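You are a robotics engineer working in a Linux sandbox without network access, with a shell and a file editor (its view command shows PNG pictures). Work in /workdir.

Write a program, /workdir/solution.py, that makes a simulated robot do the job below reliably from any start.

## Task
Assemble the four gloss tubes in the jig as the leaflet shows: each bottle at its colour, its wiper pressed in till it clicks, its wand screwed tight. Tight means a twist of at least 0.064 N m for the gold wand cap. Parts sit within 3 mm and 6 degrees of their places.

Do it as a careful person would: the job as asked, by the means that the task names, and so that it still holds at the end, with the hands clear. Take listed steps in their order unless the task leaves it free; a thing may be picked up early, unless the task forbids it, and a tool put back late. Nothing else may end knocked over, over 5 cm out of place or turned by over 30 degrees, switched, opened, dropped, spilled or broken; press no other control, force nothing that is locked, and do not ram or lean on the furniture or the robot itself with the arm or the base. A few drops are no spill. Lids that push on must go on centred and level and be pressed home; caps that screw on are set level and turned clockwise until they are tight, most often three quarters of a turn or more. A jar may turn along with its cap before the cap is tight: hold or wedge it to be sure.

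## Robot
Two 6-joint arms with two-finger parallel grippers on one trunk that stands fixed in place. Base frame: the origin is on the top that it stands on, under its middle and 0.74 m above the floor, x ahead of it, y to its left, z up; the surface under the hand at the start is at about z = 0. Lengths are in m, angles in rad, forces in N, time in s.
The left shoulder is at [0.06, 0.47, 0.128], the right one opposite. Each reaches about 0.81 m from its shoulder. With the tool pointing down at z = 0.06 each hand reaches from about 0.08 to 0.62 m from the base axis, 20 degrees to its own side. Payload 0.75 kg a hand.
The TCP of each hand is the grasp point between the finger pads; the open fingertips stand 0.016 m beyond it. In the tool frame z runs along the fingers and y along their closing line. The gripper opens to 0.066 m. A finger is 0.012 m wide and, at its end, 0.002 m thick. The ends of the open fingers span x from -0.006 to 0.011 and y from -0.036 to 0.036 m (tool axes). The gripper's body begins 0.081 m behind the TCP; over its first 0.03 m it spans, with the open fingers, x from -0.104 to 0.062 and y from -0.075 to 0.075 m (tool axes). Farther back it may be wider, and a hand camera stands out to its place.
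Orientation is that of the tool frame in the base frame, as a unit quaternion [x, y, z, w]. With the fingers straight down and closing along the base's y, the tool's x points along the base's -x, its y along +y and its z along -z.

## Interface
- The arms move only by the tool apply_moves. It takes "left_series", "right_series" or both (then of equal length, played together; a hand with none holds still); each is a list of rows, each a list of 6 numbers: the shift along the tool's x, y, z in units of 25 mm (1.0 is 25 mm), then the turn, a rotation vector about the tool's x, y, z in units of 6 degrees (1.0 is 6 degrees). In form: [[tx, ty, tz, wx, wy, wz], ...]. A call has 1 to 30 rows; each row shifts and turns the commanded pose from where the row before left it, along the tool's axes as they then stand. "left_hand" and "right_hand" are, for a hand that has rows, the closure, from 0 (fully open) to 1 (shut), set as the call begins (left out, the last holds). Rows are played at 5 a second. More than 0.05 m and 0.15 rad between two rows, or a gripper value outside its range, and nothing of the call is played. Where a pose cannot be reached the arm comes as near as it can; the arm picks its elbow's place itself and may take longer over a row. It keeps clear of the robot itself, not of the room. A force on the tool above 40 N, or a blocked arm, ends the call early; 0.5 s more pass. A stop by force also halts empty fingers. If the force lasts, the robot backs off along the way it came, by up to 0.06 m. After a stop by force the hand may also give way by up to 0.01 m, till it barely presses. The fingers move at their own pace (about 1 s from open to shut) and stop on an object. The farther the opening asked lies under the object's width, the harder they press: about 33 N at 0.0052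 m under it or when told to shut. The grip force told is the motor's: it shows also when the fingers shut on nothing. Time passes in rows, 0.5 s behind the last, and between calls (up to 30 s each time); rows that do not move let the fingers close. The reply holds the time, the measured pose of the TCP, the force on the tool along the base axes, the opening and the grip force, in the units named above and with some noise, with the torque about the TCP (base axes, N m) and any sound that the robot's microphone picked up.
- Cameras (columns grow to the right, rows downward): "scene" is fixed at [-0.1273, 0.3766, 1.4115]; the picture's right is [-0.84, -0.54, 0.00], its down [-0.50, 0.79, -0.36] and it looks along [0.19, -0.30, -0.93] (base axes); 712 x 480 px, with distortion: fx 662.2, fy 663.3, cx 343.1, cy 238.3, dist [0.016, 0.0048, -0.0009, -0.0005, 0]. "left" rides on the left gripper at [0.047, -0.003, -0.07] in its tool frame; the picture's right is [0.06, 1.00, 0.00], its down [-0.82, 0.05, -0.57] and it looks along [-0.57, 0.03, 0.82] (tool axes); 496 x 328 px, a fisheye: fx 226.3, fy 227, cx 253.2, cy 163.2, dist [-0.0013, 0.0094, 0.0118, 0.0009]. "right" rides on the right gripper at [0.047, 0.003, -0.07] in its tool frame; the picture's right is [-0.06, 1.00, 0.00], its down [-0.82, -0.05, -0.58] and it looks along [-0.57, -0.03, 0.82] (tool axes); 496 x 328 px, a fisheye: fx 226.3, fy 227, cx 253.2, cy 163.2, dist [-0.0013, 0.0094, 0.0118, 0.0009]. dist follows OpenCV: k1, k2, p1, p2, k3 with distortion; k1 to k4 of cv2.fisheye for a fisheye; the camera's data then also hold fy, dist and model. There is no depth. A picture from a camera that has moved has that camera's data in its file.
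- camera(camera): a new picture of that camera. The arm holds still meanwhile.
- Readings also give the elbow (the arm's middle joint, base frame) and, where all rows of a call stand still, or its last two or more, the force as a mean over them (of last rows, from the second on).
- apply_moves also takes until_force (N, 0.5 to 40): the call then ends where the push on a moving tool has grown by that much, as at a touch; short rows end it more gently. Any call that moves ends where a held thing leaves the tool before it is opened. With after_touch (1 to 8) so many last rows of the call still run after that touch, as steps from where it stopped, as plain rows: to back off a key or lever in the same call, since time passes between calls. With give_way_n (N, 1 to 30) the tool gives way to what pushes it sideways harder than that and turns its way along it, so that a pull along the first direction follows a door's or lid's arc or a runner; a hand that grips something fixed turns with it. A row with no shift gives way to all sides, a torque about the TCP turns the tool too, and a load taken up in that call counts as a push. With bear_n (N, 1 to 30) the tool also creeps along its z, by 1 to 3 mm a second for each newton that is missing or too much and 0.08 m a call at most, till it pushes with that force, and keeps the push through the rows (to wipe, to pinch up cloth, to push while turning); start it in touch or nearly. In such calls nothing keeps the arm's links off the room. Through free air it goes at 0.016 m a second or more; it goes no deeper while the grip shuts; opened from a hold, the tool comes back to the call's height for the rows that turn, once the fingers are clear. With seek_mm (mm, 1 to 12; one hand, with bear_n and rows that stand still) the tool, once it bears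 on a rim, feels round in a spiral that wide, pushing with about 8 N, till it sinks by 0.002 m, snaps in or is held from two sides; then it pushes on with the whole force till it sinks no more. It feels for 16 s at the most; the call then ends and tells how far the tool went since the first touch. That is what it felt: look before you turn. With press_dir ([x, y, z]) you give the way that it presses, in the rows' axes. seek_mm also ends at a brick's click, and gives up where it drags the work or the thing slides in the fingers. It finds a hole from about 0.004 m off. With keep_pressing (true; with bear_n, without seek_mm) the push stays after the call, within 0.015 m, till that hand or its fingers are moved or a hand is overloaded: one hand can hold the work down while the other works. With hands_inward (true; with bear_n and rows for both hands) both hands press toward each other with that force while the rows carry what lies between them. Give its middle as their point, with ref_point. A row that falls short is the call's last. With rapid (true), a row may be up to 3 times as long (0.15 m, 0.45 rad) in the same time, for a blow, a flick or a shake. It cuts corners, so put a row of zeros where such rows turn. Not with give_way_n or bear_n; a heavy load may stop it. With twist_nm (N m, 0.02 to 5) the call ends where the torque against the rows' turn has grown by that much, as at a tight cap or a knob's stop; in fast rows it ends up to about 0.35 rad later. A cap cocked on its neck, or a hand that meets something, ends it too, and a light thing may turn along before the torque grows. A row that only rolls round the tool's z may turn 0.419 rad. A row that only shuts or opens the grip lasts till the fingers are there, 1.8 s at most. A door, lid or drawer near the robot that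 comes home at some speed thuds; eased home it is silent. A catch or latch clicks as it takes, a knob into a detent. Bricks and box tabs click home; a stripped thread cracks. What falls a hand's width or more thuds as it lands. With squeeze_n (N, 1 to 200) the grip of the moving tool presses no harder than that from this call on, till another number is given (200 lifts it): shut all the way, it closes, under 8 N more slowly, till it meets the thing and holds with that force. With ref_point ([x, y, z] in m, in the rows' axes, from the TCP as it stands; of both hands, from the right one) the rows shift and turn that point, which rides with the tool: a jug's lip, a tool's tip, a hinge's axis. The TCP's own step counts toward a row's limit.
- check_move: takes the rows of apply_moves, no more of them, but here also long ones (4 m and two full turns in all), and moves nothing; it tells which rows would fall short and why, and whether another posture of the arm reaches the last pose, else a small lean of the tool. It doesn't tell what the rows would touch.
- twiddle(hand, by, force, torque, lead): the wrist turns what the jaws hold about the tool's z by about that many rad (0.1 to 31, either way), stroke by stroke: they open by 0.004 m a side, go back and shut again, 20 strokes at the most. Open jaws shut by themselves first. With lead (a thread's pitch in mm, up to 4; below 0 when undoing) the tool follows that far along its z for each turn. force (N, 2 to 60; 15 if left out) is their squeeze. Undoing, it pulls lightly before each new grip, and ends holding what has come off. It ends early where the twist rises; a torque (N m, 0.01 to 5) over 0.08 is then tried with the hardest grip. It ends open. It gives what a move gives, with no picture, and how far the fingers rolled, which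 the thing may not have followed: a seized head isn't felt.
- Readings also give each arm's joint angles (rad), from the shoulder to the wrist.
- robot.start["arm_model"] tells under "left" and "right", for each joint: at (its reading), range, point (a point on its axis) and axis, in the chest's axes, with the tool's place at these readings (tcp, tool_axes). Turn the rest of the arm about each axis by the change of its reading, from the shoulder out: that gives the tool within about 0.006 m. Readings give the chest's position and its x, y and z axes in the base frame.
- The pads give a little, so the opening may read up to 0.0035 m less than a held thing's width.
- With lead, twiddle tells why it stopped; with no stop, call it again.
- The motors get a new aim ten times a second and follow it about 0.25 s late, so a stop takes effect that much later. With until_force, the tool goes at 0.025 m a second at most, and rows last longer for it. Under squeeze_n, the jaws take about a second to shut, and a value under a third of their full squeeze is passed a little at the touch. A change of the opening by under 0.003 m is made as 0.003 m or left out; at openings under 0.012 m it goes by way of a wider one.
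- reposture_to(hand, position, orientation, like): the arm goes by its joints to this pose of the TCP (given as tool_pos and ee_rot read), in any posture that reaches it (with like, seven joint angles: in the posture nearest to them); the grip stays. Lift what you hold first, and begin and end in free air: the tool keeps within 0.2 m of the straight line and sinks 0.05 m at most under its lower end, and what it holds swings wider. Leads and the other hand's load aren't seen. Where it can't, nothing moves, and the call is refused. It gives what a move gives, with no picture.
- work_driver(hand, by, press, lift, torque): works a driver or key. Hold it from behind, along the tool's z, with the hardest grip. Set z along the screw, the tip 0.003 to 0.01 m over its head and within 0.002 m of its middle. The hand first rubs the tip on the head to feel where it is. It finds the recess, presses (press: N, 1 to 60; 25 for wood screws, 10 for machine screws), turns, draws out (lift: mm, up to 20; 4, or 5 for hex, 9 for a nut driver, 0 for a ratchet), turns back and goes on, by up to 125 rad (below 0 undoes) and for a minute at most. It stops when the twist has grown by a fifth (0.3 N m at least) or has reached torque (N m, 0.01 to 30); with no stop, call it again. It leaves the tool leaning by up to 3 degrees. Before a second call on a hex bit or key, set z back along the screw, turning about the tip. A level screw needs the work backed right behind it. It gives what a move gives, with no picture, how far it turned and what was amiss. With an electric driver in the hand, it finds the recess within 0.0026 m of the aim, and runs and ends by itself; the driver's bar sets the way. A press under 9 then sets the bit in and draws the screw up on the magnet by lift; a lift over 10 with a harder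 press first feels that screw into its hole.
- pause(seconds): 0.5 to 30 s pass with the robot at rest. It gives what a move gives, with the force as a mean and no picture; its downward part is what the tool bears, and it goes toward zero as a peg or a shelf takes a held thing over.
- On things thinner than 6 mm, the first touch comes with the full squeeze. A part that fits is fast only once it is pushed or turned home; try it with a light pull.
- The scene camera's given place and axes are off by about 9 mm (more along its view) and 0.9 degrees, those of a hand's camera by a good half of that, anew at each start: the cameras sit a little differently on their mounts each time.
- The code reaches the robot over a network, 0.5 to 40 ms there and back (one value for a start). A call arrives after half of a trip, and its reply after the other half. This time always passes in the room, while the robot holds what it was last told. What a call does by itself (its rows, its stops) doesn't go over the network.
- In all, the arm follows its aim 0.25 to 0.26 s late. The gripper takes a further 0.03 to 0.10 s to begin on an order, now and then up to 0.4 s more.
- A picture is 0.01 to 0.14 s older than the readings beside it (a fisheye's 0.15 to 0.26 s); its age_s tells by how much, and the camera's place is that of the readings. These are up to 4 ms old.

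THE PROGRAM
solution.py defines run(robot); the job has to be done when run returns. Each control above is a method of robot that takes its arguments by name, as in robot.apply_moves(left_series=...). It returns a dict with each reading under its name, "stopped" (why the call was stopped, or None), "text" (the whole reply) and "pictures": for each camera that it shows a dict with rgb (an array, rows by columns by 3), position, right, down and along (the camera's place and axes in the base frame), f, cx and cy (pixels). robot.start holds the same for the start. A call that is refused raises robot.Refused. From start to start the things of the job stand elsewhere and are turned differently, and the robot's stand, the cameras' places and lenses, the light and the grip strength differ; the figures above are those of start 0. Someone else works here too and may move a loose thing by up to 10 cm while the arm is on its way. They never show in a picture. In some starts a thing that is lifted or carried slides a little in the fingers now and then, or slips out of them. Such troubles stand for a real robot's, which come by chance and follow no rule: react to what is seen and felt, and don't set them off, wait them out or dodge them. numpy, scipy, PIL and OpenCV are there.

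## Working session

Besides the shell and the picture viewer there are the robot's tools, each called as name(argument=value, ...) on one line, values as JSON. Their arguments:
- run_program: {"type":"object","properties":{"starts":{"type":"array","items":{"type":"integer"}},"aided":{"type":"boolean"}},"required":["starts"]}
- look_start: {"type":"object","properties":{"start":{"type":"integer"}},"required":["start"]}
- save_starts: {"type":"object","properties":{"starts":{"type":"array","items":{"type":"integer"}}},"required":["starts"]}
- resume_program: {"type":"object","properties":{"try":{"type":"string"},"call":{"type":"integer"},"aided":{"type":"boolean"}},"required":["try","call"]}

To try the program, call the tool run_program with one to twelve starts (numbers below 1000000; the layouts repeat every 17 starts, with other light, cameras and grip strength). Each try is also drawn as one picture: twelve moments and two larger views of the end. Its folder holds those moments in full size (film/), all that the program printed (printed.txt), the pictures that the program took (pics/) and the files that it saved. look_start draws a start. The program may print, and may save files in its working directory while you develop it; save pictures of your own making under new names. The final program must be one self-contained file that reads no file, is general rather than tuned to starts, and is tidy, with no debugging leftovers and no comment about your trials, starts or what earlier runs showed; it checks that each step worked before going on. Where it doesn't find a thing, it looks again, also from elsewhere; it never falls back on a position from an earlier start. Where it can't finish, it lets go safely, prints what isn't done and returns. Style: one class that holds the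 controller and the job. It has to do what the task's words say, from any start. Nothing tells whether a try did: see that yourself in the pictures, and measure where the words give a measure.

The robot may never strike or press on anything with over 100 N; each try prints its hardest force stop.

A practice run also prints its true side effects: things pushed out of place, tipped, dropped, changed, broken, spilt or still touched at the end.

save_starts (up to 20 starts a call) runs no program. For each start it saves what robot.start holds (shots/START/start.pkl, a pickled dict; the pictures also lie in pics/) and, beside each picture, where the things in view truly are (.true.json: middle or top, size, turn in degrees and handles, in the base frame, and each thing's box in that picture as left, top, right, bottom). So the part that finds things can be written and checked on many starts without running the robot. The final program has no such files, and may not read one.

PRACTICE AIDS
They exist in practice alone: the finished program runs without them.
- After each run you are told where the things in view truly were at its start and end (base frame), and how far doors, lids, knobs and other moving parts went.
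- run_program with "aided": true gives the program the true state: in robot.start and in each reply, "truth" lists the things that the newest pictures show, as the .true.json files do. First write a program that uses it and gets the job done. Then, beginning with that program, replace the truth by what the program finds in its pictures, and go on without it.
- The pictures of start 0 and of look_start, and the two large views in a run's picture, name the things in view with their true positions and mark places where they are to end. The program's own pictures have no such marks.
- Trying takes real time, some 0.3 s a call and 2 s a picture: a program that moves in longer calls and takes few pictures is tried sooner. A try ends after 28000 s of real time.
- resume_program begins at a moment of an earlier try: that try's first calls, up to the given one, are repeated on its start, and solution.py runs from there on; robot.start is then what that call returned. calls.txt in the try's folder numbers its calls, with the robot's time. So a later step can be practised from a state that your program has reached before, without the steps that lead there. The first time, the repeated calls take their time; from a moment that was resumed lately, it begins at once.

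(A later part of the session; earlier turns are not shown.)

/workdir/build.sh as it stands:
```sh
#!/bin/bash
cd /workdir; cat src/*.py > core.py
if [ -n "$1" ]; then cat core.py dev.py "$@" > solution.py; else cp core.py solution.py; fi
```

```bash
cd /workdir && cat dev.py j0.py rp.py ed.py lg.sh; ls runs
```

```text
# ---- development harness (not part of the final program)
import pickle, time, traceback, copy, functools
class Recorder:
    def __init__(s,robot):
        s._r=robot; s.start=robot.start; s.Refused=robot.Refused; s.log=[('start',{},s.slim(robot.start),None)]; s.truth=robot.start.get('truth'); s.job=None
        s.snaps=[]; s.t=0; s.depth=0; s.fits=[]; s.t0=time.process_time()
    def slim(s,r):
        r=dict(r); r['pictures']={k:{a:b for a,b in p.items() if a!='rgb'} for k,p in (r.get('pictures') or {}).items()}; return r
    def __getattr__(s,name):
        def call(**kw):
            try: r=getattr(s._r,name)(**kw)
            except s.Refused as e: s.note('# REFUSED',name,str(e)[:200]); raise
            if r.get('truth'): s.truth=r['truth']
            s.log.append((name,kw,s.slim(r),None)); s.t=r.get('t',s.t)
            for p in (r.get('pictures') or {}).values(): p['call']=len(s.log)-1
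            if name!='camera':
                extra=[l for l in r['text'].split('\n') if not l.startswith(('t:','left_','right_','chest','stops so')) and 'allow a turn' not in l]
                if r.get('stopped') or extra: s.note('#',r['stopped'],extra)
            return r
        return call
    def note(s,*a):
        with open('dev.txt','a') as f: print('%4d %4.0f %4.0f'%(len(s.log)-1,s.t,time.process_time()-s.t0),'  '*s.depth,*a,file=f)
import numpy as np
def small_view(v): return Record(hand=v.hand,joints=v.joints,opening=v.opening,lens={a:b for a,b in v.lens.items() if a!='rgb'})
def state_of(job):
    def thing(t): return {k:v for k,v in vars(t).items() if k!='pieces'}
    return copy.deepcopy(dict(arms={h:{**vars(a),'held':thing(a.held) if a.held else None} for h,a in job.arms.items()},things=[thing(t) for t in job.things],
        stages=job.stages,unseen=bool(job.unseen),views=[small_view(v) for v in job.views],tries=job.tries,hints=job.hints,clicks=job.clicks,
        reading={k:v for k,v in job.reading.items() if k not in('pictures','truth','arm_model')}))
CENTRE={'wiper':.00625,'wand':-.0125,'jig':.017,'rack':.034,'board':.008,'leaflet':.133}
def versus(rec,kind,T):
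    "estimate minus truth, mm"
    c=spot(T,[0,0,CENTRE.get(kind,.0365)]); key={'wand':'wand cap','wiper':'wiper','rack':'rack','jig':'jig','board':'board','leaflet':'leaflet'}.get(kind,kind+' gloss')
    L=[t for t in rec.truth or [] if key in t['name']]
    if not L: return 'at %s'%(c*1e3)
    t=min(L,key=lambda t:norm(t['centre']-c)); s='err %s tilt %.0f/%.0f'%((c-t['centre'])*1e3,np.degrees(np.arccos(np.clip(T[2,2],-1,1))),t['tilt'])
    if kind in COLOURS or kind in FURNITURE: s+=' yaw %.1f'%((np.degrees(np.arctan2(T[1,0],T[0,0]))-t['yaw']+45)%90-45)
    return s
def instrument(job,rec):
    g=globals(); plain=g['fit']
    def fit_(*a,**k): r=plain(*a,**k); rec.fits.append(r); return r
    g['fit']=fit_
    def show(a):
        if isinstance(a,str): return a
        if isinstance(a,Record) and hasattr(a,'kind'): return '%s@%s'%(a.kind,None if a.pose is None else np.round(middle(a.kind,a.pose)*1e3))
        if isinstance(a,Record) and hasattr(a,'hold'):
            return '%s a%.0f h%.0f o%.0f lean%.0f side%.0f c%.1f'%(a.hand,np.degrees(np.arccos(-a.hold.tool[2,2])),spot(a.hold.tool,a.hold.point)[2]*1e3,a.hold.opening*1e3,np.degrees(np.arccos(-a.tool[2,2])),np.degrees(np.arcsin(a.tool[2,1])),a.cost)
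        return ''
    def wrap(name,after=None,enter=False,snap=False):
        f=getattr(job,name,None)
        if f is None: return
        def w(*a,**k):
            if enter: rec.note(name,*filter(None,map(show,a)))
            if snap:
                rec.snaps.append((len(rec.log)-1,name,state_of(job),[small_view(x) if hasattr(x,'lens') else ('thing',[t is x for t in job.things].index(True)) if any(t is x for t in job.things) else x if isinstance(x,(str,int,float,tuple,np.ndarray)) else None for x in a]))
            n=len(rec.fits); rec.depth+=enter
            try: r=f(*a,**k)
            except Setback as e:
                if enter or after: rec.note('!!',name,e,'shares',np.round([100*x.share for x in rec.fits[n:]][-9:]) if after else '')
                raise
            finally: rec.depth-=enter
            if after:
                F=rec.fits[n:]; b=max(F,key=lambda x:x.share) if F else None
                rec.note(name,after(r,*a),'sh %.2f/%d last %.2f/%d n%d'%(b.share,b.shown,F[-1].share,F[-1].shown,len(F)) if F else '')
            if not rec.depth or name in('take_stock',): del rec.fits[:]
            return r
        setattr(job,name,w)
    for n in ('advance',): wrap(n,enter=True,snap=True)
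    for n in ('prepare','take','put_down','fetch','press','screw','recover','look_everywhere','lower'): wrap(n,enter=True)
    H=lambda v:job.arms[v.hand].held
    wrap('calibrate',lambda r,*a:' '.join('%s off %s mount %s'%(h,x.offset*1e3,(x.mount[:3,3]-CAMERA_MOUNT[h][:3,3])*1e3) for h,x in job.arms.items())+' jig '+versus(rec,'jig',job.jig.pose))
    wrap('take_stock',lambda r,*a:'missing %s hints %s'%([t.kind for t in job.things if not t.seen],[(k,c*1e3) for k,c in r]),snap=True)
    wrap('see_again',lambda r,v,t,*a:'%s %s %s'%(t.kind,r,versus(rec,t.kind,t.pose)),snap=True)
    def in_hand(r,v):
        h=H(v); d=h.grip@h.hold.tool; return '%s slid %s %s | %s w%.1f'%(h.kind,(spot(d,h.hold.point)-h.hold.point)*1e3,np.degrees(rotvec(d[:3,:3])),versus(rec,h.kind,v.tool@h.grip),v.opening*1e3)
    wrap('see_in_hand',in_hand,snap=True)
    wrap('see_tube',lambda r,v,c:'%s %s'%(c,versus(rec,c,r) if job.stages[c] else versus(rec,'jig',job.jig.pose)),snap=True)
    wrap('seated',lambda r,v,c,f,s:'%s %s %s'%(c,s,r),snap=True)
    wrap('settle',lambda r,h,T,p=PAD,*a:'%s'%(job.miss(h,T,p)/MM_DEG))
    wrap('fingers',lambda r,h,o:'%.0f -> %.1f'%(o*1e3,job.opening(h)*1e3))
    wrap('roll',lambda r,h,a,*x:'%.2f %s q6 %.2f twist %.2f'%(a,r,job.joints(h)[5],job.twist(h)))
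    glide=job.glide
    def glide_(h,T,*a,**k):
        r=glide(h,T,*a,**k)
        if k.get('learn') is False: rec.note('push',r,job.miss(h,T)[:3]*1e3,'F',np.array(job.reading[h+'_ft_force']))
        return r
    job.glide=glide_
def run(robot):
    np.set_printoptions(precision=1,suppress=True,linewidth=250)
    rec=Recorder(robot); job=GlossTubeJob(rec); rec.job=job; instrument(job,rec)
    try: main(job,rec)
    except Exception: rec.note(traceback.format_exc()); raise
    finally:
        rec.snaps.append((len(rec.log)-1,'end',state_of(job),[])); rec.note('end')
        pickle.dump(rec.log,open('log.pkl','wb')); pickle.dump(rec.snaps,open('snaps.pkl','wb'))
def main(job,rec): job.run()
"offline: rebuild the job at a snapshot of a run"
import pickle,glob,numpy as np,cv2,util,copy
from PIL import Image
from core import *
from vz import draw
np.set_printoptions(precision=1,suppress=True,linewidth=200)
class Dummy:
    class Refused(Exception): pass
class Run:
    def __init__(s,name):
        s.dir=glob.glob('/workdir/runs/%s'%name)[0]; s.log=pickle.load(open(s.dir+'/log.pkl','rb')); s.snaps=pickle.load(open(s.dir+'/snaps.pkl','rb'))
        F=sorted((f for f in glob.glob(s.dir+'/pics/*.png') if '/000_' not in f),key=lambda f:int(f.split('/')[-1].split('_')[0])); C=[i for i,e in enumerate(s.log) if e[0]=='camera']
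        assert len(F)==len(C),(len(F),len(C)); s.files=dict(zip(C,F))
    def rgb(s,call): return np.array(Image.open(s.files[call]).convert('RGB'))
    def view(s,job,v):
        v=Record(**vars(v)); v.lens={**v.lens,'rgb':s.rgb(v.lens['call'])}; job.develop(v); return v
    def truth(s,call): return s.log[call][2].get('truth')
    def job(s,st,views=False):
        r=Dummy(); r.start=s.log[0][2]; job=GlossTubeJob(r); st=copy.deepcopy(st); job.reading=st['reading']
        th=lambda d:Record(**d,pieces=SHAPES[d['kind']])
        for h,a in st['arms'].items(): job.arms[h]=Record(**{**a,'held':th(a['held']) if a['held'] else None})
        job.things=[th(t) for t in st['things']]; job.jig=job.things[0]
        for c,k in st['stages'].items(): job.set_stage(c,k)
        job.unseen=UNSEEN if st['unseen'] else []; job.tries=st['tries']; job.hints=st['hints']
        job.views=[s.view(job,v) for v in st['views']] if views else []
        return job
    def at(s,call,name,views=False,k=0):
        c,n,st,args=[x for x in s.snaps if x[0]==call and x[1]==name][k]; job=s.job(st,views)
        return job,[s.view(job,a) if hasattr(a,'lens') else job.things[a[1]] if isinstance(a,tuple) and a and isinstance(a[0],str) else a for a in args]
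    def calls(s,name): return [x[0] for x in s.snaps if x[1]==name]
def zoom(v,things,point,r=70,z=3):
    u=np.round(project(v,np.asarray(point,float))).astype(int).clip(0,[495,327]); im=np.pad(draw(v,things,z),((r*z,)*2,(r*z,)*2,(0,0))); return im[u[1]*z:(u[1]+2*r)*z,u[0]*z:(u[0]+2*r)*z]
def sub(f,a,b):
    f='/workdir/src/'+{'g':'10_geom','w':'20_world','v':'30_vision','m':'50_motion','s':'60_seeing','j':'70_job'}[f]+'.py'
    t=open(f).read(); assert t.count(a)==1,(f,a,t.count(a)); open(f,'w').write(t.replace(a,b))
#!/bin/bash
# lg.sh run from to
awk -v a=$2 -v b=$3 '$1>=a && $1<=b' runs/$1/dev.txt | grep -v ' settle ' | awk '/ roll /{printf "%s(%s) ", $NF, $5; next}{print}' | sed -E 's/ +/ /g' | cut -c1-${4:-190}
002_start3
003_start3
003_start7
004_start3
005_start1
005_start4
005_start8
006_start1
006_start8
007_start3
008_start3
009_start3
010_start17
010_start18
010_start19
010_start20
010_start21
010_start22
010_start23
010_start24
010_start25
011_start26
011_start27
011_start28
011_start29
011_start30
011_start31
011_start32
011_start33
012_start0
012_start3
012_start5
013_start1
013_start10
013_start12
013_start13
013_start14
013_start16
013_start2
013_start4
013_start5
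013_start6
013_start7
013_start8
014_start1
014_start10
014_start14
014_start16
014_start2
014_start4
014_start6
014_start7
014_start8
014_start9
```

View /workdir/start0/pics/000_scene.png

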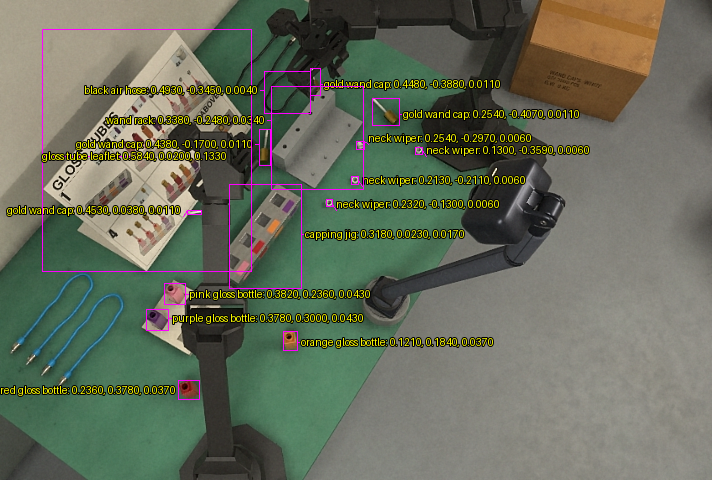

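```bash
cd /workdir && cat truth.py && python truth.py 2>&1 | head -60; cat util.py vz.py; ls runs/014_start4 runs/014_start4/film
```

```text
import json,glob
def truth(s):
    seen={}
    for c in ['scene','left','right']:
        for t in json.load(open(f'/workdir/shots/{s}/pics/000_{c}.true.json'))['things']:
            seen[(t['name'],tuple(t['centre']))]=t
    return list(seen.values())
if __name__=='__main__':
    for s in range(17):
        print('---',s)
        T=truth(s)
        for key in ['jig','rack','tray','leaflet','bottle','wiper','wand cap']:
            l=[t for t in T if key in t['name']]
            if l: print('  ',key,' '.join(f"{t['name'][:2] if key=='bottle' else ''}({t['centre'][0]*1000:.0f},{t['centre'][1]*1000:.0f},{t['centre'][2]*1000:.0f} y{t.get('yaw',0):.0f} t{t.get('tilt',0)})" for t in l))
        print('  ',set(t['name'] for t in T if not any(k in t['name'] for k in ['jig','rack','tray','leaflet','bottle','wiper','wand cap'])))
--- 0
   jig (318,23,17 y-90 t0)
   rack (338,-248,34 y-90 t0)
   leaflet (584,20,133 y-87 t0)
   bottle pi(382,236,43 y-86 t0) re(236,378,37 y-124 t0) or(121,184,37 y-49 t0) pu(378,300,43 y-86 t0)
   wiper (232,-130,6 y-175 t0) (213,-211,6 y19 t0) (130,-359,6 y173 t0) (254,-297,6 y-138 t80)
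   wand cap (453,38,11 y-47 t90) (254,-407,11 y-107 t90) (438,-170,11 y-150 t90) (448,-388,11 y-139 t90)
   {'black air hose'}
--- 1
   jig (268,73,17 y-90 t0)
   rack (288,-198,34 y-90 t0)
   leaflet (518,72,133 y-90 t0)
   bottle pi(319,282,43 y-95 t0) re(160,344,37 y138 t0) or(131,113,37 y90 t0) pu(324,346,43 y-95 t0)
   wiper (187,-89,6 y-141 t0) (158,-194,6 y-57 t0) (199,-238,6 y-110 t0) (212,-334,6 y-154 t0)
   wand cap (374,-282,11 y-143 t90) (350,-35,11 y-14 t90) (407,-265,11 y67 t90) (377,-154,10 y129 t88)
   {'black air hose'}
--- 2
   jig (268,73,17 y-90 t0)
   rack (288,-198,34 y-90 t0)
   leaflet (557,52,133 y-95 t0)
   bottle pi(393,169,37 y-35 t0) re(257,358,43 y-95 t0) or(251,295,43 y-95 t0) pu(321,353,43 y-95 t0)
   wiper (83,-139,6 y-16 t0) (146,-232,6 y-161 t0) (115,-279,6 y179 t0) (187,-205,6 y-102 t0)
   wand cap (307,-344,11 y157 t90) (370,-164,10 y-78 t88) (223,-359,10 y-174 t88) (124,-81,10 y71 t88)
   {'black air hose'}
--- 3
   jig (268,73,17 y-90 t0)
   rack (288,-198,34 y-90 t0)
   leaflet (534,49,133 y-102 t0)
   bottle pi(383,367,37 y-17 t0) re(248,468,37 y-122 t0) or(256,291,43 y-85 t0) pu(314,360,43 y-85 t0)
   wiper (164,-44,6 y-7 t0) (146,-172,6 y100 t0) (152,-281,6 y-119 t0) (253,-276,14 y-90 t0)
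   wand cap (404,89,12 y136 t91) (363,-292,12 y128 t91) (366,-360,11 y35 t90) (349,-131,56 y-136 t1)
   {'black air hose'}
--- 4
   jig (268,73,17 y-90 t0)
   rack (288,-198,34 y-90 t0)
   leaflet (539,32,133 y-92 t0)
   bottle pi(354,208,37 y33 t0) re(181,391,37 y62 t0) or(123,296,37 y-2 t0) pu(326,357,43 y-88 t0)
   wiper (160,-66,6 y81 t0) (237,-200,14 y-176 t0) (151,-314,6 y133 t0) (154,-234,6 y-95 t0)
   wand cap (283,-95,11 y157 t90) (307,-365,10 y144 t89) (371,-161,11 y-13 t90) (380,-336,11 y-95 t90)
   {'black air hose'}
--- 5
   jig (218,23,17 y-90 t0)
   rack (214,-248,34 y-91 t0)
   leaflet (482,17,133 y-85 t0)
   bottle pi(331,189,37 y-1 t0) re(192,301,43 y-83 t0) or(199,238,43 y-83 t0) pu(255,309,43 y-83 t0)
   wiper (133,-107,6 y71 t0) (105,-231,6 y-34 t0) (108,-276,6 y-105 t0) (165,-301,14 y-167 t0)
   wand cap (372,-242,11 y112 t90) (294,96,11 y-30 t90) (100,-198,11 y46 t90) (368,-93,11 y30 t90)
   {'black air hose'}
--- 6
   jig (268,73,17 y-90 t0)
   rack (288,-198,34 y-90 t0)
   leaflet (524,62,133 y-99 t0)
   bottle pi(349,194,37 y-95 t0) re(256,344,43 y-90 t0) or(122,272,37 y74 t0) pu(320,344,43 y-90 t0) bo(288,312,8 y-90 t0)
   wiper (199,-134,6 y152 t0) (253,-172,14 y-90 t0) (234,-253,14 y-32 t0) (250,-289,14 y85 t0)
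   wand cap (357,-347,10 y-25 t88) (268,-69,10 y171 t88) (355,110,11 y-30 t90) (284,-123,19 y37 t90)
   set()
--- 7
   jig (318,23,17 y-90 t0)
   rack (338,-248,34 y-90 t0)
   leaflet (573,47,133 y-89 t0)
import pickle,numpy as np
from PIL import Image,ImageDraw
def pics(run,cam=None):
    log=pickle.load(open(f'/workdir/runs/{run}/log.pkl','rb')); out=[]; last=log[0][2]
    for e in log[1:]:
        n,kw,r=e[:3]
        if n=='camera':
            if cam is None or kw['camera'] in cam: p=r['pictures'][kw['camera']]; p['name']=kw['camera']; p['read']=last; p['truth']=r.get('truth'); out.append(p)
        elif 'left_tool_pos' in r: last=r
    return out
def sheet(ims,path,cols=4,z=1,box=None):
    ims=[Image.fromarray(i) if isinstance(i,np.ndarray) else i for i in ims]
    if box: ims=[i.crop(box) for i in ims]
    w,h=int(ims[0].size[0]*z),int(ims[0].size[1]*z); W=Image.new('RGB',(w*cols,h*((len(ims)+cols-1)//cols)))
    for k,i in enumerate(ims):
        i=i.resize((w,h),Image.BICUBIC); ImageDraw.Draw(i).text((3,3),str(k),fill='yellow'); W.paste(i,((k%cols)*w,(k//cols)*h))
    W.save(path)
import numpy as np, cv2, importlib, data, util
from core import *
np.set_printoptions(precision=2,suppress=True,linewidth=200)
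def draw(view,things,z=2,box=None):
    im=cv2.resize(np.clip(view.lens['rgb']*(0.6+0.4*view.clear[...,None]/ONE),0,255).astype('u1'),None,fx=z,fy=z,interpolation=cv2.INTER_CUBIC)
    for pieces,T in things:
        for u in outline(view,pieces,T)[1]: cv2.circle(im,tuple(np.round(((u+.5)*z-.5)*8).astype(int).tolist()),6,(255,255,0),-1,cv2.LINE_AA,3)
    return im
def rq(h,r): return inverse(h,pose(r[h+'_tool_pos'],Rotation.from_quat(r[h+'_ee_rot']).as_matrix()))
def pq(h,p): return inverse(h,pose(p['position'],Rotation.from_matrix(np.array([p['right'],p['down'],p['along']]).T).as_matrix())@inv(CAMERA_MOUNT[h]))
import pickle
def calibrated(s,truthjig=True):
    from t6 import root
    C=pickle.load(open(f'viz/cal{s}.pkl','rb')); st,V,T=data.load(s); Jt=[t for t in T if 'jig' in t['name']][0]; J=pose([*Jt['centre'][:2],0]); views=[]
    A,_=pickle.load(open(f'viz/bun{s}.pkl','rb'))
    for h in SIDE:
        M,ff,b,L=C[h]; O=[(q,P,f,root(inv(inv(f.known+np.eye(6))+np.diag(np.array([.3*MM]*3+[.06*DEG]*3)**2)))) for q,P,f in L if f and f.share>.7 and f.shown>100]
        def res(x):
            r=[]
            for q,P,f,W in O:
                T=P@inv(forward(h,q+x[:6])@M@pose(x[6:9],rot(x[9:12])))@J; r.append(W@np.r_[T[:3,3]-f.pose[:3,3],rotvec(T[:3,:3]@f.pose[:3,:3].T)])
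            return np.concatenate(r+[x[:6]/np.array([.02,.02,.02,.06,.03,.06]),root(ff.known+np.diag(np.array([5*MM]*3+[.35*DEG]*3)**-2))@x[6:12]])
        if truthjig: x=least_squares(res,np.zeros(12),x_scale=.01,loss='soft_l1').x; off,M=x[:6],M@pose(x[6:9],rot(x[9:12]))
        else: off,M=A[h]
        for (hh,p,r,t) in [v for v in V if v[0]==h]:
            v=Record(**picture_of(p,b)); v.pose=forward(h,rq(h,r)+off)@M; v.clear=clear_pixels(v,M,.066); v.hand=h; views.append(v)
    return views,T
def tpose(T,key):
    t=[t for t in T if key in t['name']][0]; return pose([*t['centre'][:2],0],turn(Z,(t['yaw']+90)*DEG))
CAL3={'left':([-.0042,-.0059,.0071,.027,-.0139,-.0619],[4.2,1.2,-3.5]),'right':([.0203,.0043,-.0076,-.0492,0,-.0723],[5.6,-2.2,-5.7])}
def old_views(run):
    P=util.pics(run,('left','right')); out=[]
    bal={h:MAT_COLOUR/mat_colour([p for p in P if p['name']==h]) for h in {p['name'] for p in P}}
    for p in P:
        h=p['name']; v=Record(**picture_of(p,bal[h])); M=pose(np.array(CAL3[h][1])*MM)@CAMERA_MOUNT[h]; v.tool=forward(h,rq(h,p['read'])+CAL3[h][0]); v.pose=v.tool@M; v.clear=clear_pixels(v,M,p['read'][h+'_grip_width']); v.truth=p['truth']; out.append(v)
    return out
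def crop(v,k,T,r=45,z=4,pieces=None):
    u=np.round(project(v,middle(k,T))).astype(int).clip(0,[495,327]); im=np.pad(draw(v,[(pieces or SHAPES[k],T)],z),((r*z,)*2,(r*z,)*2,(0,0))); return im[u[1]*z:(u[1]+2*r)*z,u[0]*z:(u[0]+2*r)*z]
runs/014_start4:
calls.txt
dev.txt
film
film.png
log.pkl
pics
printed.txt
snaps.pkl
solution.py

runs/014_start4/film:
00_0s.png
01_41s.png
02_88s.png
03_175s.png
04_246s.png
05_346s.png
06_486s.png
07_713s.png
08_959s.png
09_1196s.png
10_1431s.png
11_1602s.png
```

```bash
cd /workdir && python truth.py 2>&1 | tail -n +57 | grep -v "^   {" | cut -c1-150; cat runs/014_start4/printed.txt | head -60
```

```text
--- 7
   jig (318,23,17 y-90 t0)
   rack (338,-248,34 y-90 t0)
   leaflet (573,47,133 y-89 t0)
   bottle pi(395,222,43 y-73 t0) re(156,335,37 y28 t0) or(186,165,37 y-43 t0) pu(377,283,43 y-73 t0) bo(355,243,8 y-73 t0)
   wiper (140,-130,6 y-100 t0) (281,-204,14 y-171 t0) (165,-381,6 y-64 t0) (215,-284,6 y53 t0)
   wand cap (421,-313,11 y146 t90) (330,-386,11 y-66 t90) (415,-349,11 y138 t90) (378,-40,11 y144 t90)
   set()
--- 8
   jig (268,73,17 y-90 t0)
   rack (288,-198,34 y-90 t0)
   leaflet (538,87,133 y-85 t0)
   bottle pi(372,205,37 y-28 t0) re(243,342,43 y-79 t0) or(255,279,43 y-79 t0) pu(306,354,43 y-79 t0) bo(281,316,8 y-79 t0)
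   wiper (153,-50,6 y-153 t0) (124,-318,6 y58 t0) (154,-242,6 y-12 t0) (216,-276,6 y87 t80)
   wand cap (405,-131,11 y-120 t90) (319,-313,11 y89 t90) (379,115,10 y17 t88) (418,-53,10 y-82 t88)
   set()
--- 9
   jig (168,73,17 y-90 t0)
   bottle pi(220,280,43 y-90 t0) re(-38,302,37 y1 t0) or(53,178,37 y-14 t0) pu(220,344,43 y-90 t0)
   wiper (182,-149,14 y81 t0) (87,-291,6 y141 t0) (119,-333,6 y-160 t0) (19,-282,6 y-144 t0)
   wand cap (163,-257,19 y144 t90) (284,-312,11 y-129 t90) (294,-100,11 y-28 t90) (317,-194,11 y74 t90)
--- 10
   jig (318,23,17 y-90 t0)
   rack (338,-248,34 y-90 t0)
   leaflet (588,63,133 y-90 t0)
   bottle pi(445,148,37 y-85 t0) re(306,294,43 y-90 t0) or(306,230,43 y-90 t0) pu(370,294,43 y-90 t0) bo(338,262,8 y-90 t0)
   wiper (235,-181,6 y16 t0) (191,-357,6 y-24 t0) (210,-225,6 y-49 t0) (205,-320,6 y56 t0)
   wand cap (341,-142,11 y-33 t90) (445,-219,10 y177 t88) (463,-304,11 y79 t90) (427,-111,10 y100 t88)
   set()
--- 11
   jig (168,73,17 y-90 t0)
   rack (188,-198,34 y-90 t0)
   leaflet (431,89,133 y-85 t0)
   bottle pi(223,282,43 y-87 t0) re(-56,320,37 y-115 t0) or(69,208,37 y131 t0) pu(219,346,43 y-87 t0)
   wiper (70,-51,6 y44 t0) (153,-172,14 y-90 t0) (68,-185,6 y71 t0) (64,-294,6 y-155 t0)
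   wand cap (111,175,10 y47 t88) (340,-247,11 y28 t90) (87,-110,10 y-12 t88) (214,-352,10 y-4 t88)
--- 12
   jig (268,23,17 y-90 t0)
   rack (288,-248,34 y-90 t0)
   leaflet (527,3,133 y-105 t0)
   bottle pi(347,118,37 y178 t0) re(256,294,43 y-90 t0) or(145,72,37 y76 t0) pu(320,294,43 y-90 t0) bo(288,262,8 y-90 t0)
   wiper (278,-201,14 y88 t0) (236,-258,14 y34 t0) (180,-279,6 y-133 t0) (264,-338,14 y77 t0)
   wand cap (274,-116,11 y99 t90) (356,-314,11 y-6 t90) (352,-379,10 y18 t88) (182,-161,10 y-128 t88)
   set()
--- 13
   jig (218,23,17 y-90 t0)
   rack (238,-248,34 y-90 t0)
   leaflet (483,42,133 y-91 t0)
   bottle pi(308,246,43 y-54 t0) re(10,299,37 y-157 t0) or(70,191,37 y-175 t0) pu(271,298,43 y-54 t0) bo(264,253,8 y-54 t0)
   wiper (41,-155,6 y-134 t0) (123,-278,6 y-175 t0) (80,-325,6 y-18 t0) (143,-330,6 y175 t0)
   wand cap (308,-265,10 y99 t88) (281,-26,10 y-118 t88) (288,-409,11 y-88 t90) (193,-119,11 y101 t90)
   set()
--- 14
   jig (218,73,17 y-90 t0)
   rack (238,-198,34 y-90 t0)
   leaflet (496,55,133 y-85 t0)
   bottle pi(331,205,37 y47 t0) re(195,358,43 y-92 t0) or(193,294,43 y-92 t0) pu(259,356,43 y-92 t0) bo(226,325,8 y-92 t0)
   wiper (190,-184,14 y-54 t0) (130,-330,6 y-61 t0)
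   wand cap (322,-155,10 y-117 t88) (381,-209,11 y-108 t90) (306,3,10 y-100 t88) (249,-134,18 y-90 t88)
--- 15
   jig (218,23,17 y-90 t0)
   rack (238,-248,34 y-90 t0)
   leaflet (494,37,133 y-87 t0)
   bottle pi(319,192,37 y-113 t0) re(183,297,43 y-83 t0) or(191,234,43 y-83 t0) pu(247,305,43 y-83 t0) bo(219,269,8 y-83 t0)
   wiper (146,-174,6 y-155 t0) (208,-205,14 y-134 t0) (111,-216,6 y-161 t0) (85,-349,6 y-102 t0)
   wand cap (304,50,10 y83 t88) (248,-164,18 y72 t88) (232,-352,11 y-129 t90) (311,-336,11 y150 t90)
   set()
--- 16
   jig (268,73,17 y-90 t0)
   rack (288,-198,34 y-90 t0)
   leaflet (528,48,133 y-89 t0)
   bottle pi(364,163,37 y87 t0) re(159,359,37 y19 t0) or(119,154,37 y-103 t0) pu(322,348,43 y-93 t0)
   wiper (260,-145,14 y-109 t0) (123,-289,6 y-116 t0) (182,-215,6 y-85 t0) (167,-274,6 y77 t0)
   wand cap (228,-115,15 y169 t95) (270,-70,10 y173 t88) (360,74,10 y-113 t88) (297,-320,19 y-167 t90)
Setback: the wiper is not where it was
Setback: no wiper can be taken where it lies
Setback: the wiper is not where it was
Setback: the wiper doesn't go in
Setback: the wiper is not where it was
Setback: no wiper can be taken where it lies
Setback: the wiper is not where it was
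Setback: the wiper is not where it was
Setback: the wand is not where it was
Setback: the wand is not where it was
The purple tube is finished.
The orange tube is not finished: it has no wiper.
The red tube is finished.
The pink tube is finished.
```

```bash
cd /workdir && cat w7.py w6.py w5.py && ./build.sh && OMP_NUM_THREADS=1 timeout 550 python w7.py 2>&1 | head -70
```

```text
from rp import *
import os
for run,a,b in (('014_start4',258,266),('014_start16',293,301),('014_start4',288,293)):
    R=Run(run); print(run)
    for i in range(a,b):
        n,kw,r,_=R.log[i]
        if n=='camera': continue
        h='left' if run=='014_start4' and a==258 else 'right'
        print(i,n,{k:(v if 'series' not in k else len(v)) for k,v in kw.items()},r['t'],np.array(r[h+'_tool_pos'])*1e3,r[h+'_grip_width'],r[h+'_gripper_force'],r[h+'_ft_force'])
D=[]
for run in sorted(glob.glob('runs/01[34]_start*')):
    if not os.path.exists(run+'/log.pkl'): continue
    L=pickle.load(open(run+'/log.pkl','rb'))
    for i,(n,kw,r,_) in enumerate(L):
        for h in SIDE:
            if kw.get(h+'_hand')==1.0 and kw.get('squeeze_n') in (15,200):
                d=(np.array(r[h+'_tool_pos'])-L[i-1][2][h+'_tool_pos'])*1e3
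                if norm(d)>1.5: print(run[5:],i,h,kw['squeeze_n'],d,r[h+'_grip_width'],r[h+'_ft_force'])
from rp import *
import sys,os
from dev import CENTRE
def tr(R,call,kind,c):
    key={'wand':'wand cap','wiper':'wiper'}.get(kind,kind+' gloss'); return min([t for t in R.truth(call) if key in t['name']],key=lambda t:norm(t['centre']-c))
out=[]
for run in sorted(glob.glob('runs/01[34]_start*')):
    if not os.path.exists(run+'/log.pkl'): continue
    R=Run(run[5:]); S=R.snaps; print(run[5:])
    for i,s in enumerate(S):
        if s[1]!='see_in_hand' or S[i+1][1]!='see_tube' or S[i-1][1]!='see_again': continue
        job,(v,)=R.at(s[0],'see_in_hand'); held=job.arms[v.hand].held
        if held.kind!=sys.argv[1] and not (sys.argv[1]=='bottle' and held.kind in COLOURS): continue
        col=S[i+1][3][1]; foot=job.see_tube(v,col)
        try:
            ref=spot(foot,[0,0,.0365])-tr(R,s[0],col,foot[:3,3])['centre'] if job.stages[col] else None
            if ref is None: ref=spot(job.jig.pose,[0,0,.017])-[t for t in R.truth(s[0]) if 'jig' in t['name']][0]['centre']
            c=spot(v.tool@held.grip,[0,0,CENTRE.get(held.kind,.0365)]); true=np.array(tr(R,s[0],held.kind,c)['centre'])+ref
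        except Exception as e: continue
        inpart=spot(inv(v.tool@held.grip),true)-[0,0,CENTRE.get(held.kind,.0365)]
        c2=S[i-1][0]; c1=[x[0] for x in S[:i] if x[1]=='see_again' and x[0]<c2][-1]
        j2,a2=R.at(c2,'see_again'); j1,a1=R.at(c1,'see_again'); t=a2[1]; j2.see_again(a2[0],t,(-2.5*MM,0,2.5*MM))
        g=[k for k in range(c2,s[0]) if R.log[k][1].get(v.hand+'_hand')==1.0][0]; j2.reading=R.log[g][2]; tool=j2.tool(v.hand)
        zt=spot(tool@held.grip,inpart+[0,0,CENTRE.get(held.kind,.0365)])[2]-spot(t.pose,[0,0,CENTRE.get(held.kind,.0365)])[2]
        res=[]
        for views,sway in (([a2[0]],.01),([a1[0],a2[0]],.3)):
            fs=[fit(views,t.pieces,nudged(t.pose,np.eye(4),np.r_[dz*unit(middle(t.kind,t.pose)-a2[0].pose[:3,3]),0,0,0]),np.array([4,4,5,.5,.5,3])*MM_DEG,pose(middle(t.kind,t.pose)),(4,3,2,2),j2.in_view(a2[0],t),sway) for dz in (0,)]
            f=max(fs,key=lambda f:f.share); res+=[(middle(t.kind,f.pose)-middle(t.kind,t.pose))[2]*1e3,f.share]
        print('  %4d %s a%.0f true dz %.1f | one %.1f sh %.2f | two %.1f sh %.2f  w%.1f'%(s[0],v.hand[0],np.degrees(np.arccos(-held.hold.tool[2,2])),zt*1e3,*res,v.opening*1e3)); out.append([zt*1e3,res[0],res[2]])
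o=np.array(out); o=o[np.abs(o[:,0])<12]; print(len(o),'none',o[:,0].mean(),o[:,0].std(),'one',(o[:,1]-o[:,0]).mean(),(o[:,1]-o[:,0]).std(),'two',(o[:,2]-o[:,0]).mean(),(o[:,2]-o[:,0]).std())
from rp import *
ims=[]
for run,calls in (('014_start4',(247,279,312,350,353,370,678,696)),('014_start16',None)):
  R=Run(run)
  for c in calls or [c for c in R.calls('seated') if 200<c<480][:8]:
    job,a=R.at(c,'seated'); v,col,foot,stage=a
    T=raised(foot,parts_of(col,stage)[-1][1]); ring = place(T, 6.9 * MM * turn(Z, np.arange(24) * 15 * DEG)[:, :, 0] + WIPER_TOP * UP)
    print(c,col,stage,np.median(sample(v.cues[CUES.index(col)], project(v, ring))),end=' | ')
    ims.append(zoom(v,[(assembled(parts_of(col,stage)),foot)],spot(T,[0,0,.006]),40,4))
util.sheet(ims,'viz/w5.png',4,1)
R=Run('014_start9')
for i,e in enumerate(R.log):
    r=e[2]
    if r.get('stopped') and i<1100:
        q=inverse('left',pose(r['left_tool_pos'],Rotation.from_quat(r['left_ee_rot']).as_matrix())); T,el,wr=skeleton('left',q)
        print(i,r['stopped'][-60:-40],'tcp',T[:3,3]*1e3,'z',np.round(T[:3,2]*10),'x',np.round(T[:3,0]*10),'elbow',el*1e3,'wrist',wr*1e3,'q',q,r['left_ft_force'])
job,a=R.at(778,'take_stock'); print([(t.kind,t.pose[:3,3]*1e3,np.degrees(np.arctan2(t.pose[1,0],t.pose[0,0]))) for t in job.things[:4]]); print([(t['name'],t['centre'],t['size'],t['yaw']) for t in R.truth(94) if 'leaf' in t['name']])
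014_start4
259 apply_moves {'left_series': 1} 340.5 [154.3 -79.8  39. ] 0.0311 0.0 [0.4, 1.6, 1.2]
260 apply_moves {'left_series': 1} 341.2 [153.7 -79.6  37.9] 0.0311 0.0 [1.6, -8.0, -1.3]
261 apply_moves {'left_series': 1} 342.0 [153.7 -79.6  38.1] 0.0311 0.0 [1.3, -9.8, -1.0]
262 apply_moves {'left_series': 1} 342.9 [153.4 -80.1  42.3] 0.0311 0.0 [2.5, -11.4, -0.7]
263 apply_moves {'left_series': 2} 343.9 [153.2 -79.8  26.3] 0.0311 0.1 [0.1, -0.8, 2.4]
264 apply_moves {'left_series': 1, 'left_hand': 1.0, 'squeeze_n': 15} 345.8 [152.6 -79.   22.5] 0.0129 14.9 [-1.4, -1.8, 6.0]
265 apply_moves {'left_series': 5} 347.4 [150.8 -76.5 103.2] 0.0129 14.3 [0.4, -0.6, -3.0]
014_start16
293 apply_moves {'right_series': 1} 391.4 [ 122.3 -295.2   36.3] 0.0324 0.0 [0.0, -5.3, 1.5]
294 apply_moves {'right_series': 1} 392.2 [ 121.9 -294.3   36. ] 0.0324 0.0 [0.6, -3.8, 1.3]
295 apply_moves {'right_series': 1} 392.9 [ 121.7 -294.6   36.4] 0.0324 0.1 [-0.1, -6.3, -0.3]
296 apply_moves {'right_series': 2} 393.9 [ 122.5 -296.2   21.7] 0.0324 0.1 [-0.1, 1.3, 3.7]
297 apply_moves {'right_series': 1} 394.6 [ 122.3 -296.7   20.9] 0.0324 0.0 [-0.6, -1.2, 3.0]
298 apply_moves {'right_series': 1} 395.3 [ 122.1 -295.5   20.3] 0.0324 0.1 [-0.3, 5.2, -2.6]
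299 apply_moves {'right_series': 1, 'right_hand': 1.0, 'squeeze_n': 15} 396.9 [ 122.1 -295.2   20.7] 0.0139 14.3 [-1.1, 4.4, -0.3]
300 apply_moves {'right_series': 5} 398.4 [ 120.4 -295.4  103.3] 0.0139 14.7 [-0.7, 1.7, -4.2]
014_start4
288 apply_moves {'right_series': 1} 380.5 [ 155.7 -243.8   38.5] 0.0318 0.0 [0.1, 0.5, 3.3]
289 apply_moves {'right_series': 2} 381.4 [ 155.5 -242.2   24. ] 0.0318 0.1 [0.2, 1.1, 3.3]
290 apply_moves {'right_series': 1} 382.2 [ 156.3 -244.2   22.6] 0.0318 0.3 [-0.8, 3.0, 2.2]
291 apply_moves {'right_series': 1, 'right_hand': 1.0, 'squeeze_n': 15} 383.9 [ 156.2 -245.1   21.6] 0.0148 12.7 [1.0, 2.4, 3.3]
292 apply_moves {'right_series': 5} 385.5 [ 153.4 -244.4  103.3] 0.0148 13.3 [0.2, -0.2, -4.3]
013_start13 137 left 200 [-0.2  0.6 -1.4] 0.0232 [0.3, -2.8, 7.8]
013_start13 204 left 200 [ 0.7  0.6 -1.5] 0.0232 [-0.4, -0.1, 5.3]
013_start13 234 right 15 [ 0.  -1.2 -1.7] 0.0141 [0.3, -1.2, 5.2]
013_start13 424 right 200 [-0.6  4.6 -2.2] 0.0209 [-1.8, 5.1, 16.1]
013_start5 170 left 200 [-0.9 -0.2 -1.4] 0.0234 [0.4, -0.1, 3.8]
013_start5 198 left 200 [-1.2  0.4 -1.9] 0.0234 [1.3, -1.1, 7.1]
014_start1 223 right 15 [-0.3 -0.7 -3.6] 0.014 [1.6, 2.6, 7.4]
014_start1 247 right 15 [-1.2 -0.2 -1.2] 0.014 [-0.9, 0.6, 1.6]
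014_start1 507 right 200 [-0.8 -0.1 -1.4] 0.0208 [0.3, 0.2, 3.4]
014_start10 212 left 200 [ 0.   0.4 -1.5] 0.0232 [1.7, -2.0, 8.9]
014_start10 431 right 200 [-0.8 -0.5 -2.2] 0.0208 [-5.5, -1.5, 2.2]
014_start10 496 right 200 [ 1.3 -2.1 -2.1] 0.0203 [5.2, 1.7, 9.0]
014_start10 528 right 200 [ 2.4 -0.1  1.1] 0.0042 [-0.3, 2.5, 8.0]
014_start10 548 right 200 [-0.4  0.4  1.4] 0.0208 [3.2, 4.6, 0.4]
014_start14 322 right 15 [ 0.1 -0.8 -1.7] 0.0141 [1.4, -0.8, 3.7]
014_start16 215 right 15 [-0.4 -0.2 -1.8] 0.0146 [0.8, 1.5, 7.1]
014_start16 268 right 15 [ 0.9 -0.5 -1.4] 0.0144 [-1.0, 0.7, 3.9]
014_start16 485 right 200 [ 0.3 -1.1 -1.8] 0.0209 [-0.8, -3.3, 1.7]
014_start16 523 right 200 [-1.5 -0.4 -0.8] 0.0204 [-5.7, -1.8, 12.9]
014_start16 558 right 200 [ 0.6 -0.1  1.6] 0.0041 [2.5, 6.0, -0.2]
014_start2 212 left 200 [-0.7 -0.1 -1.5] 0.0232 [2.8, -1.4, 8.2]
014_start2 239 right 15 [-1.  -0.7 -1.6] 0.0148 [-0.6, -2.5, 2.0]
014_start2 296 right 15 [-0.1 -0.7 -1.7] 0.0146 [0.0, 0.4, 2.8]
014_start2 326 right 15 [ 0.4 -0.8 -1.3] 0.0141 [-2.9, 1.4, 3.6]
014_start2 437 right 200 [-0.7  0.3 -1.3] 0.0207 [-0.8, 0.3, 4.1]
014_start2 526 left 200 [-0.5  0.2 -1.4] 0.0209 [-3.4, 2.1, 4.3]
014_start4 193 left 200 [-1.2 -1.1  0.6] 0.0233 [2.5, -3.3, 0.4]
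014_start4 264 left 15 [-0.6  0.8 -3.8] 0.0129 [-1.4, -1.8, 6.0]
014_start4 663 right 15 [0.9 1.7 0.3] 0.0115 [1.8, 1.0, 1.1]
014_start4 833 right 200 [-1.7  1.1 -2. ] 0.0207 [-6.4, -5.3, 15.2]
014_start6 249 right 15 [-1.2 -0.7 -0.8] 0.0149 [-1.0, -2.9, 1.8]
014_start6 273 right 15 [-1.1  0.4 -1.2] 0.0143 [0.3, -0.5, 5.6]
014_start6 447 right 200 [ 5.9 -4.1 -1.9] 0.0208 [6.1, 7.3, 10.0]
014_start7 163 left 200 [-0.4  0.1 -1.9] 0.0234 [0.0, -0.1, 4.8]
014_start7 192 left 200 [ 0.4  1.3 -2.6] 0.0234 [1.3, -1.0, 7.2]
014_start7 268 right 15 [-0.4 -0.7 -1.6] 0.0148 [-1.9, -1.9, 5.4]
014_start7 309 right 15 [-0.9 -0.1 -1.2] 0.014 [3.1, 0.6, 4.2]
014_start7 498 right 200 [-0.6 -0.1 -1.9] 0.0208 [3.4, 2.6, 6.3]
014_start8 103 left 200 [-0.1  0.8 -1.4] 0.0232 [0.4, -0.4, 5.3]
014_start8 200 left 200 [ 0.1  0.2 -1.8] 0.0232 [-2.1, 0.8, 3.3]
014_start8 495 right 200 [-0.7 -0.6 -2.3] 0.0048 [-1.8, -1.7, 5.1]
014_start8 519 right 200 [-1.2 -2.  -1.2] 0.0212 [-3.3, -3.8, 12.5]
014_start8 555 left 200 [-0.6  0.2 -1.8] 0.0209 [2.1, -4.8, 8.6]
014_start9 195 left 200 [-0.5  0.1 -1.6] 0.0232 [0.0, 0.1, 6.3]
014_start9 412 left 200 [-0.2 -0.6 -1.4] 0.0208 [-2.1, 4.3, 8.3]
014_start9 534 left 200 [ 2.8  0.  -0.9] 0.0208 [-2.0, 4.4, 6.3]
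014_start9 620 left 200 [ 2.8  0.5 -0.7] 0.0208 [0.0, -1.2, 9.5]
```

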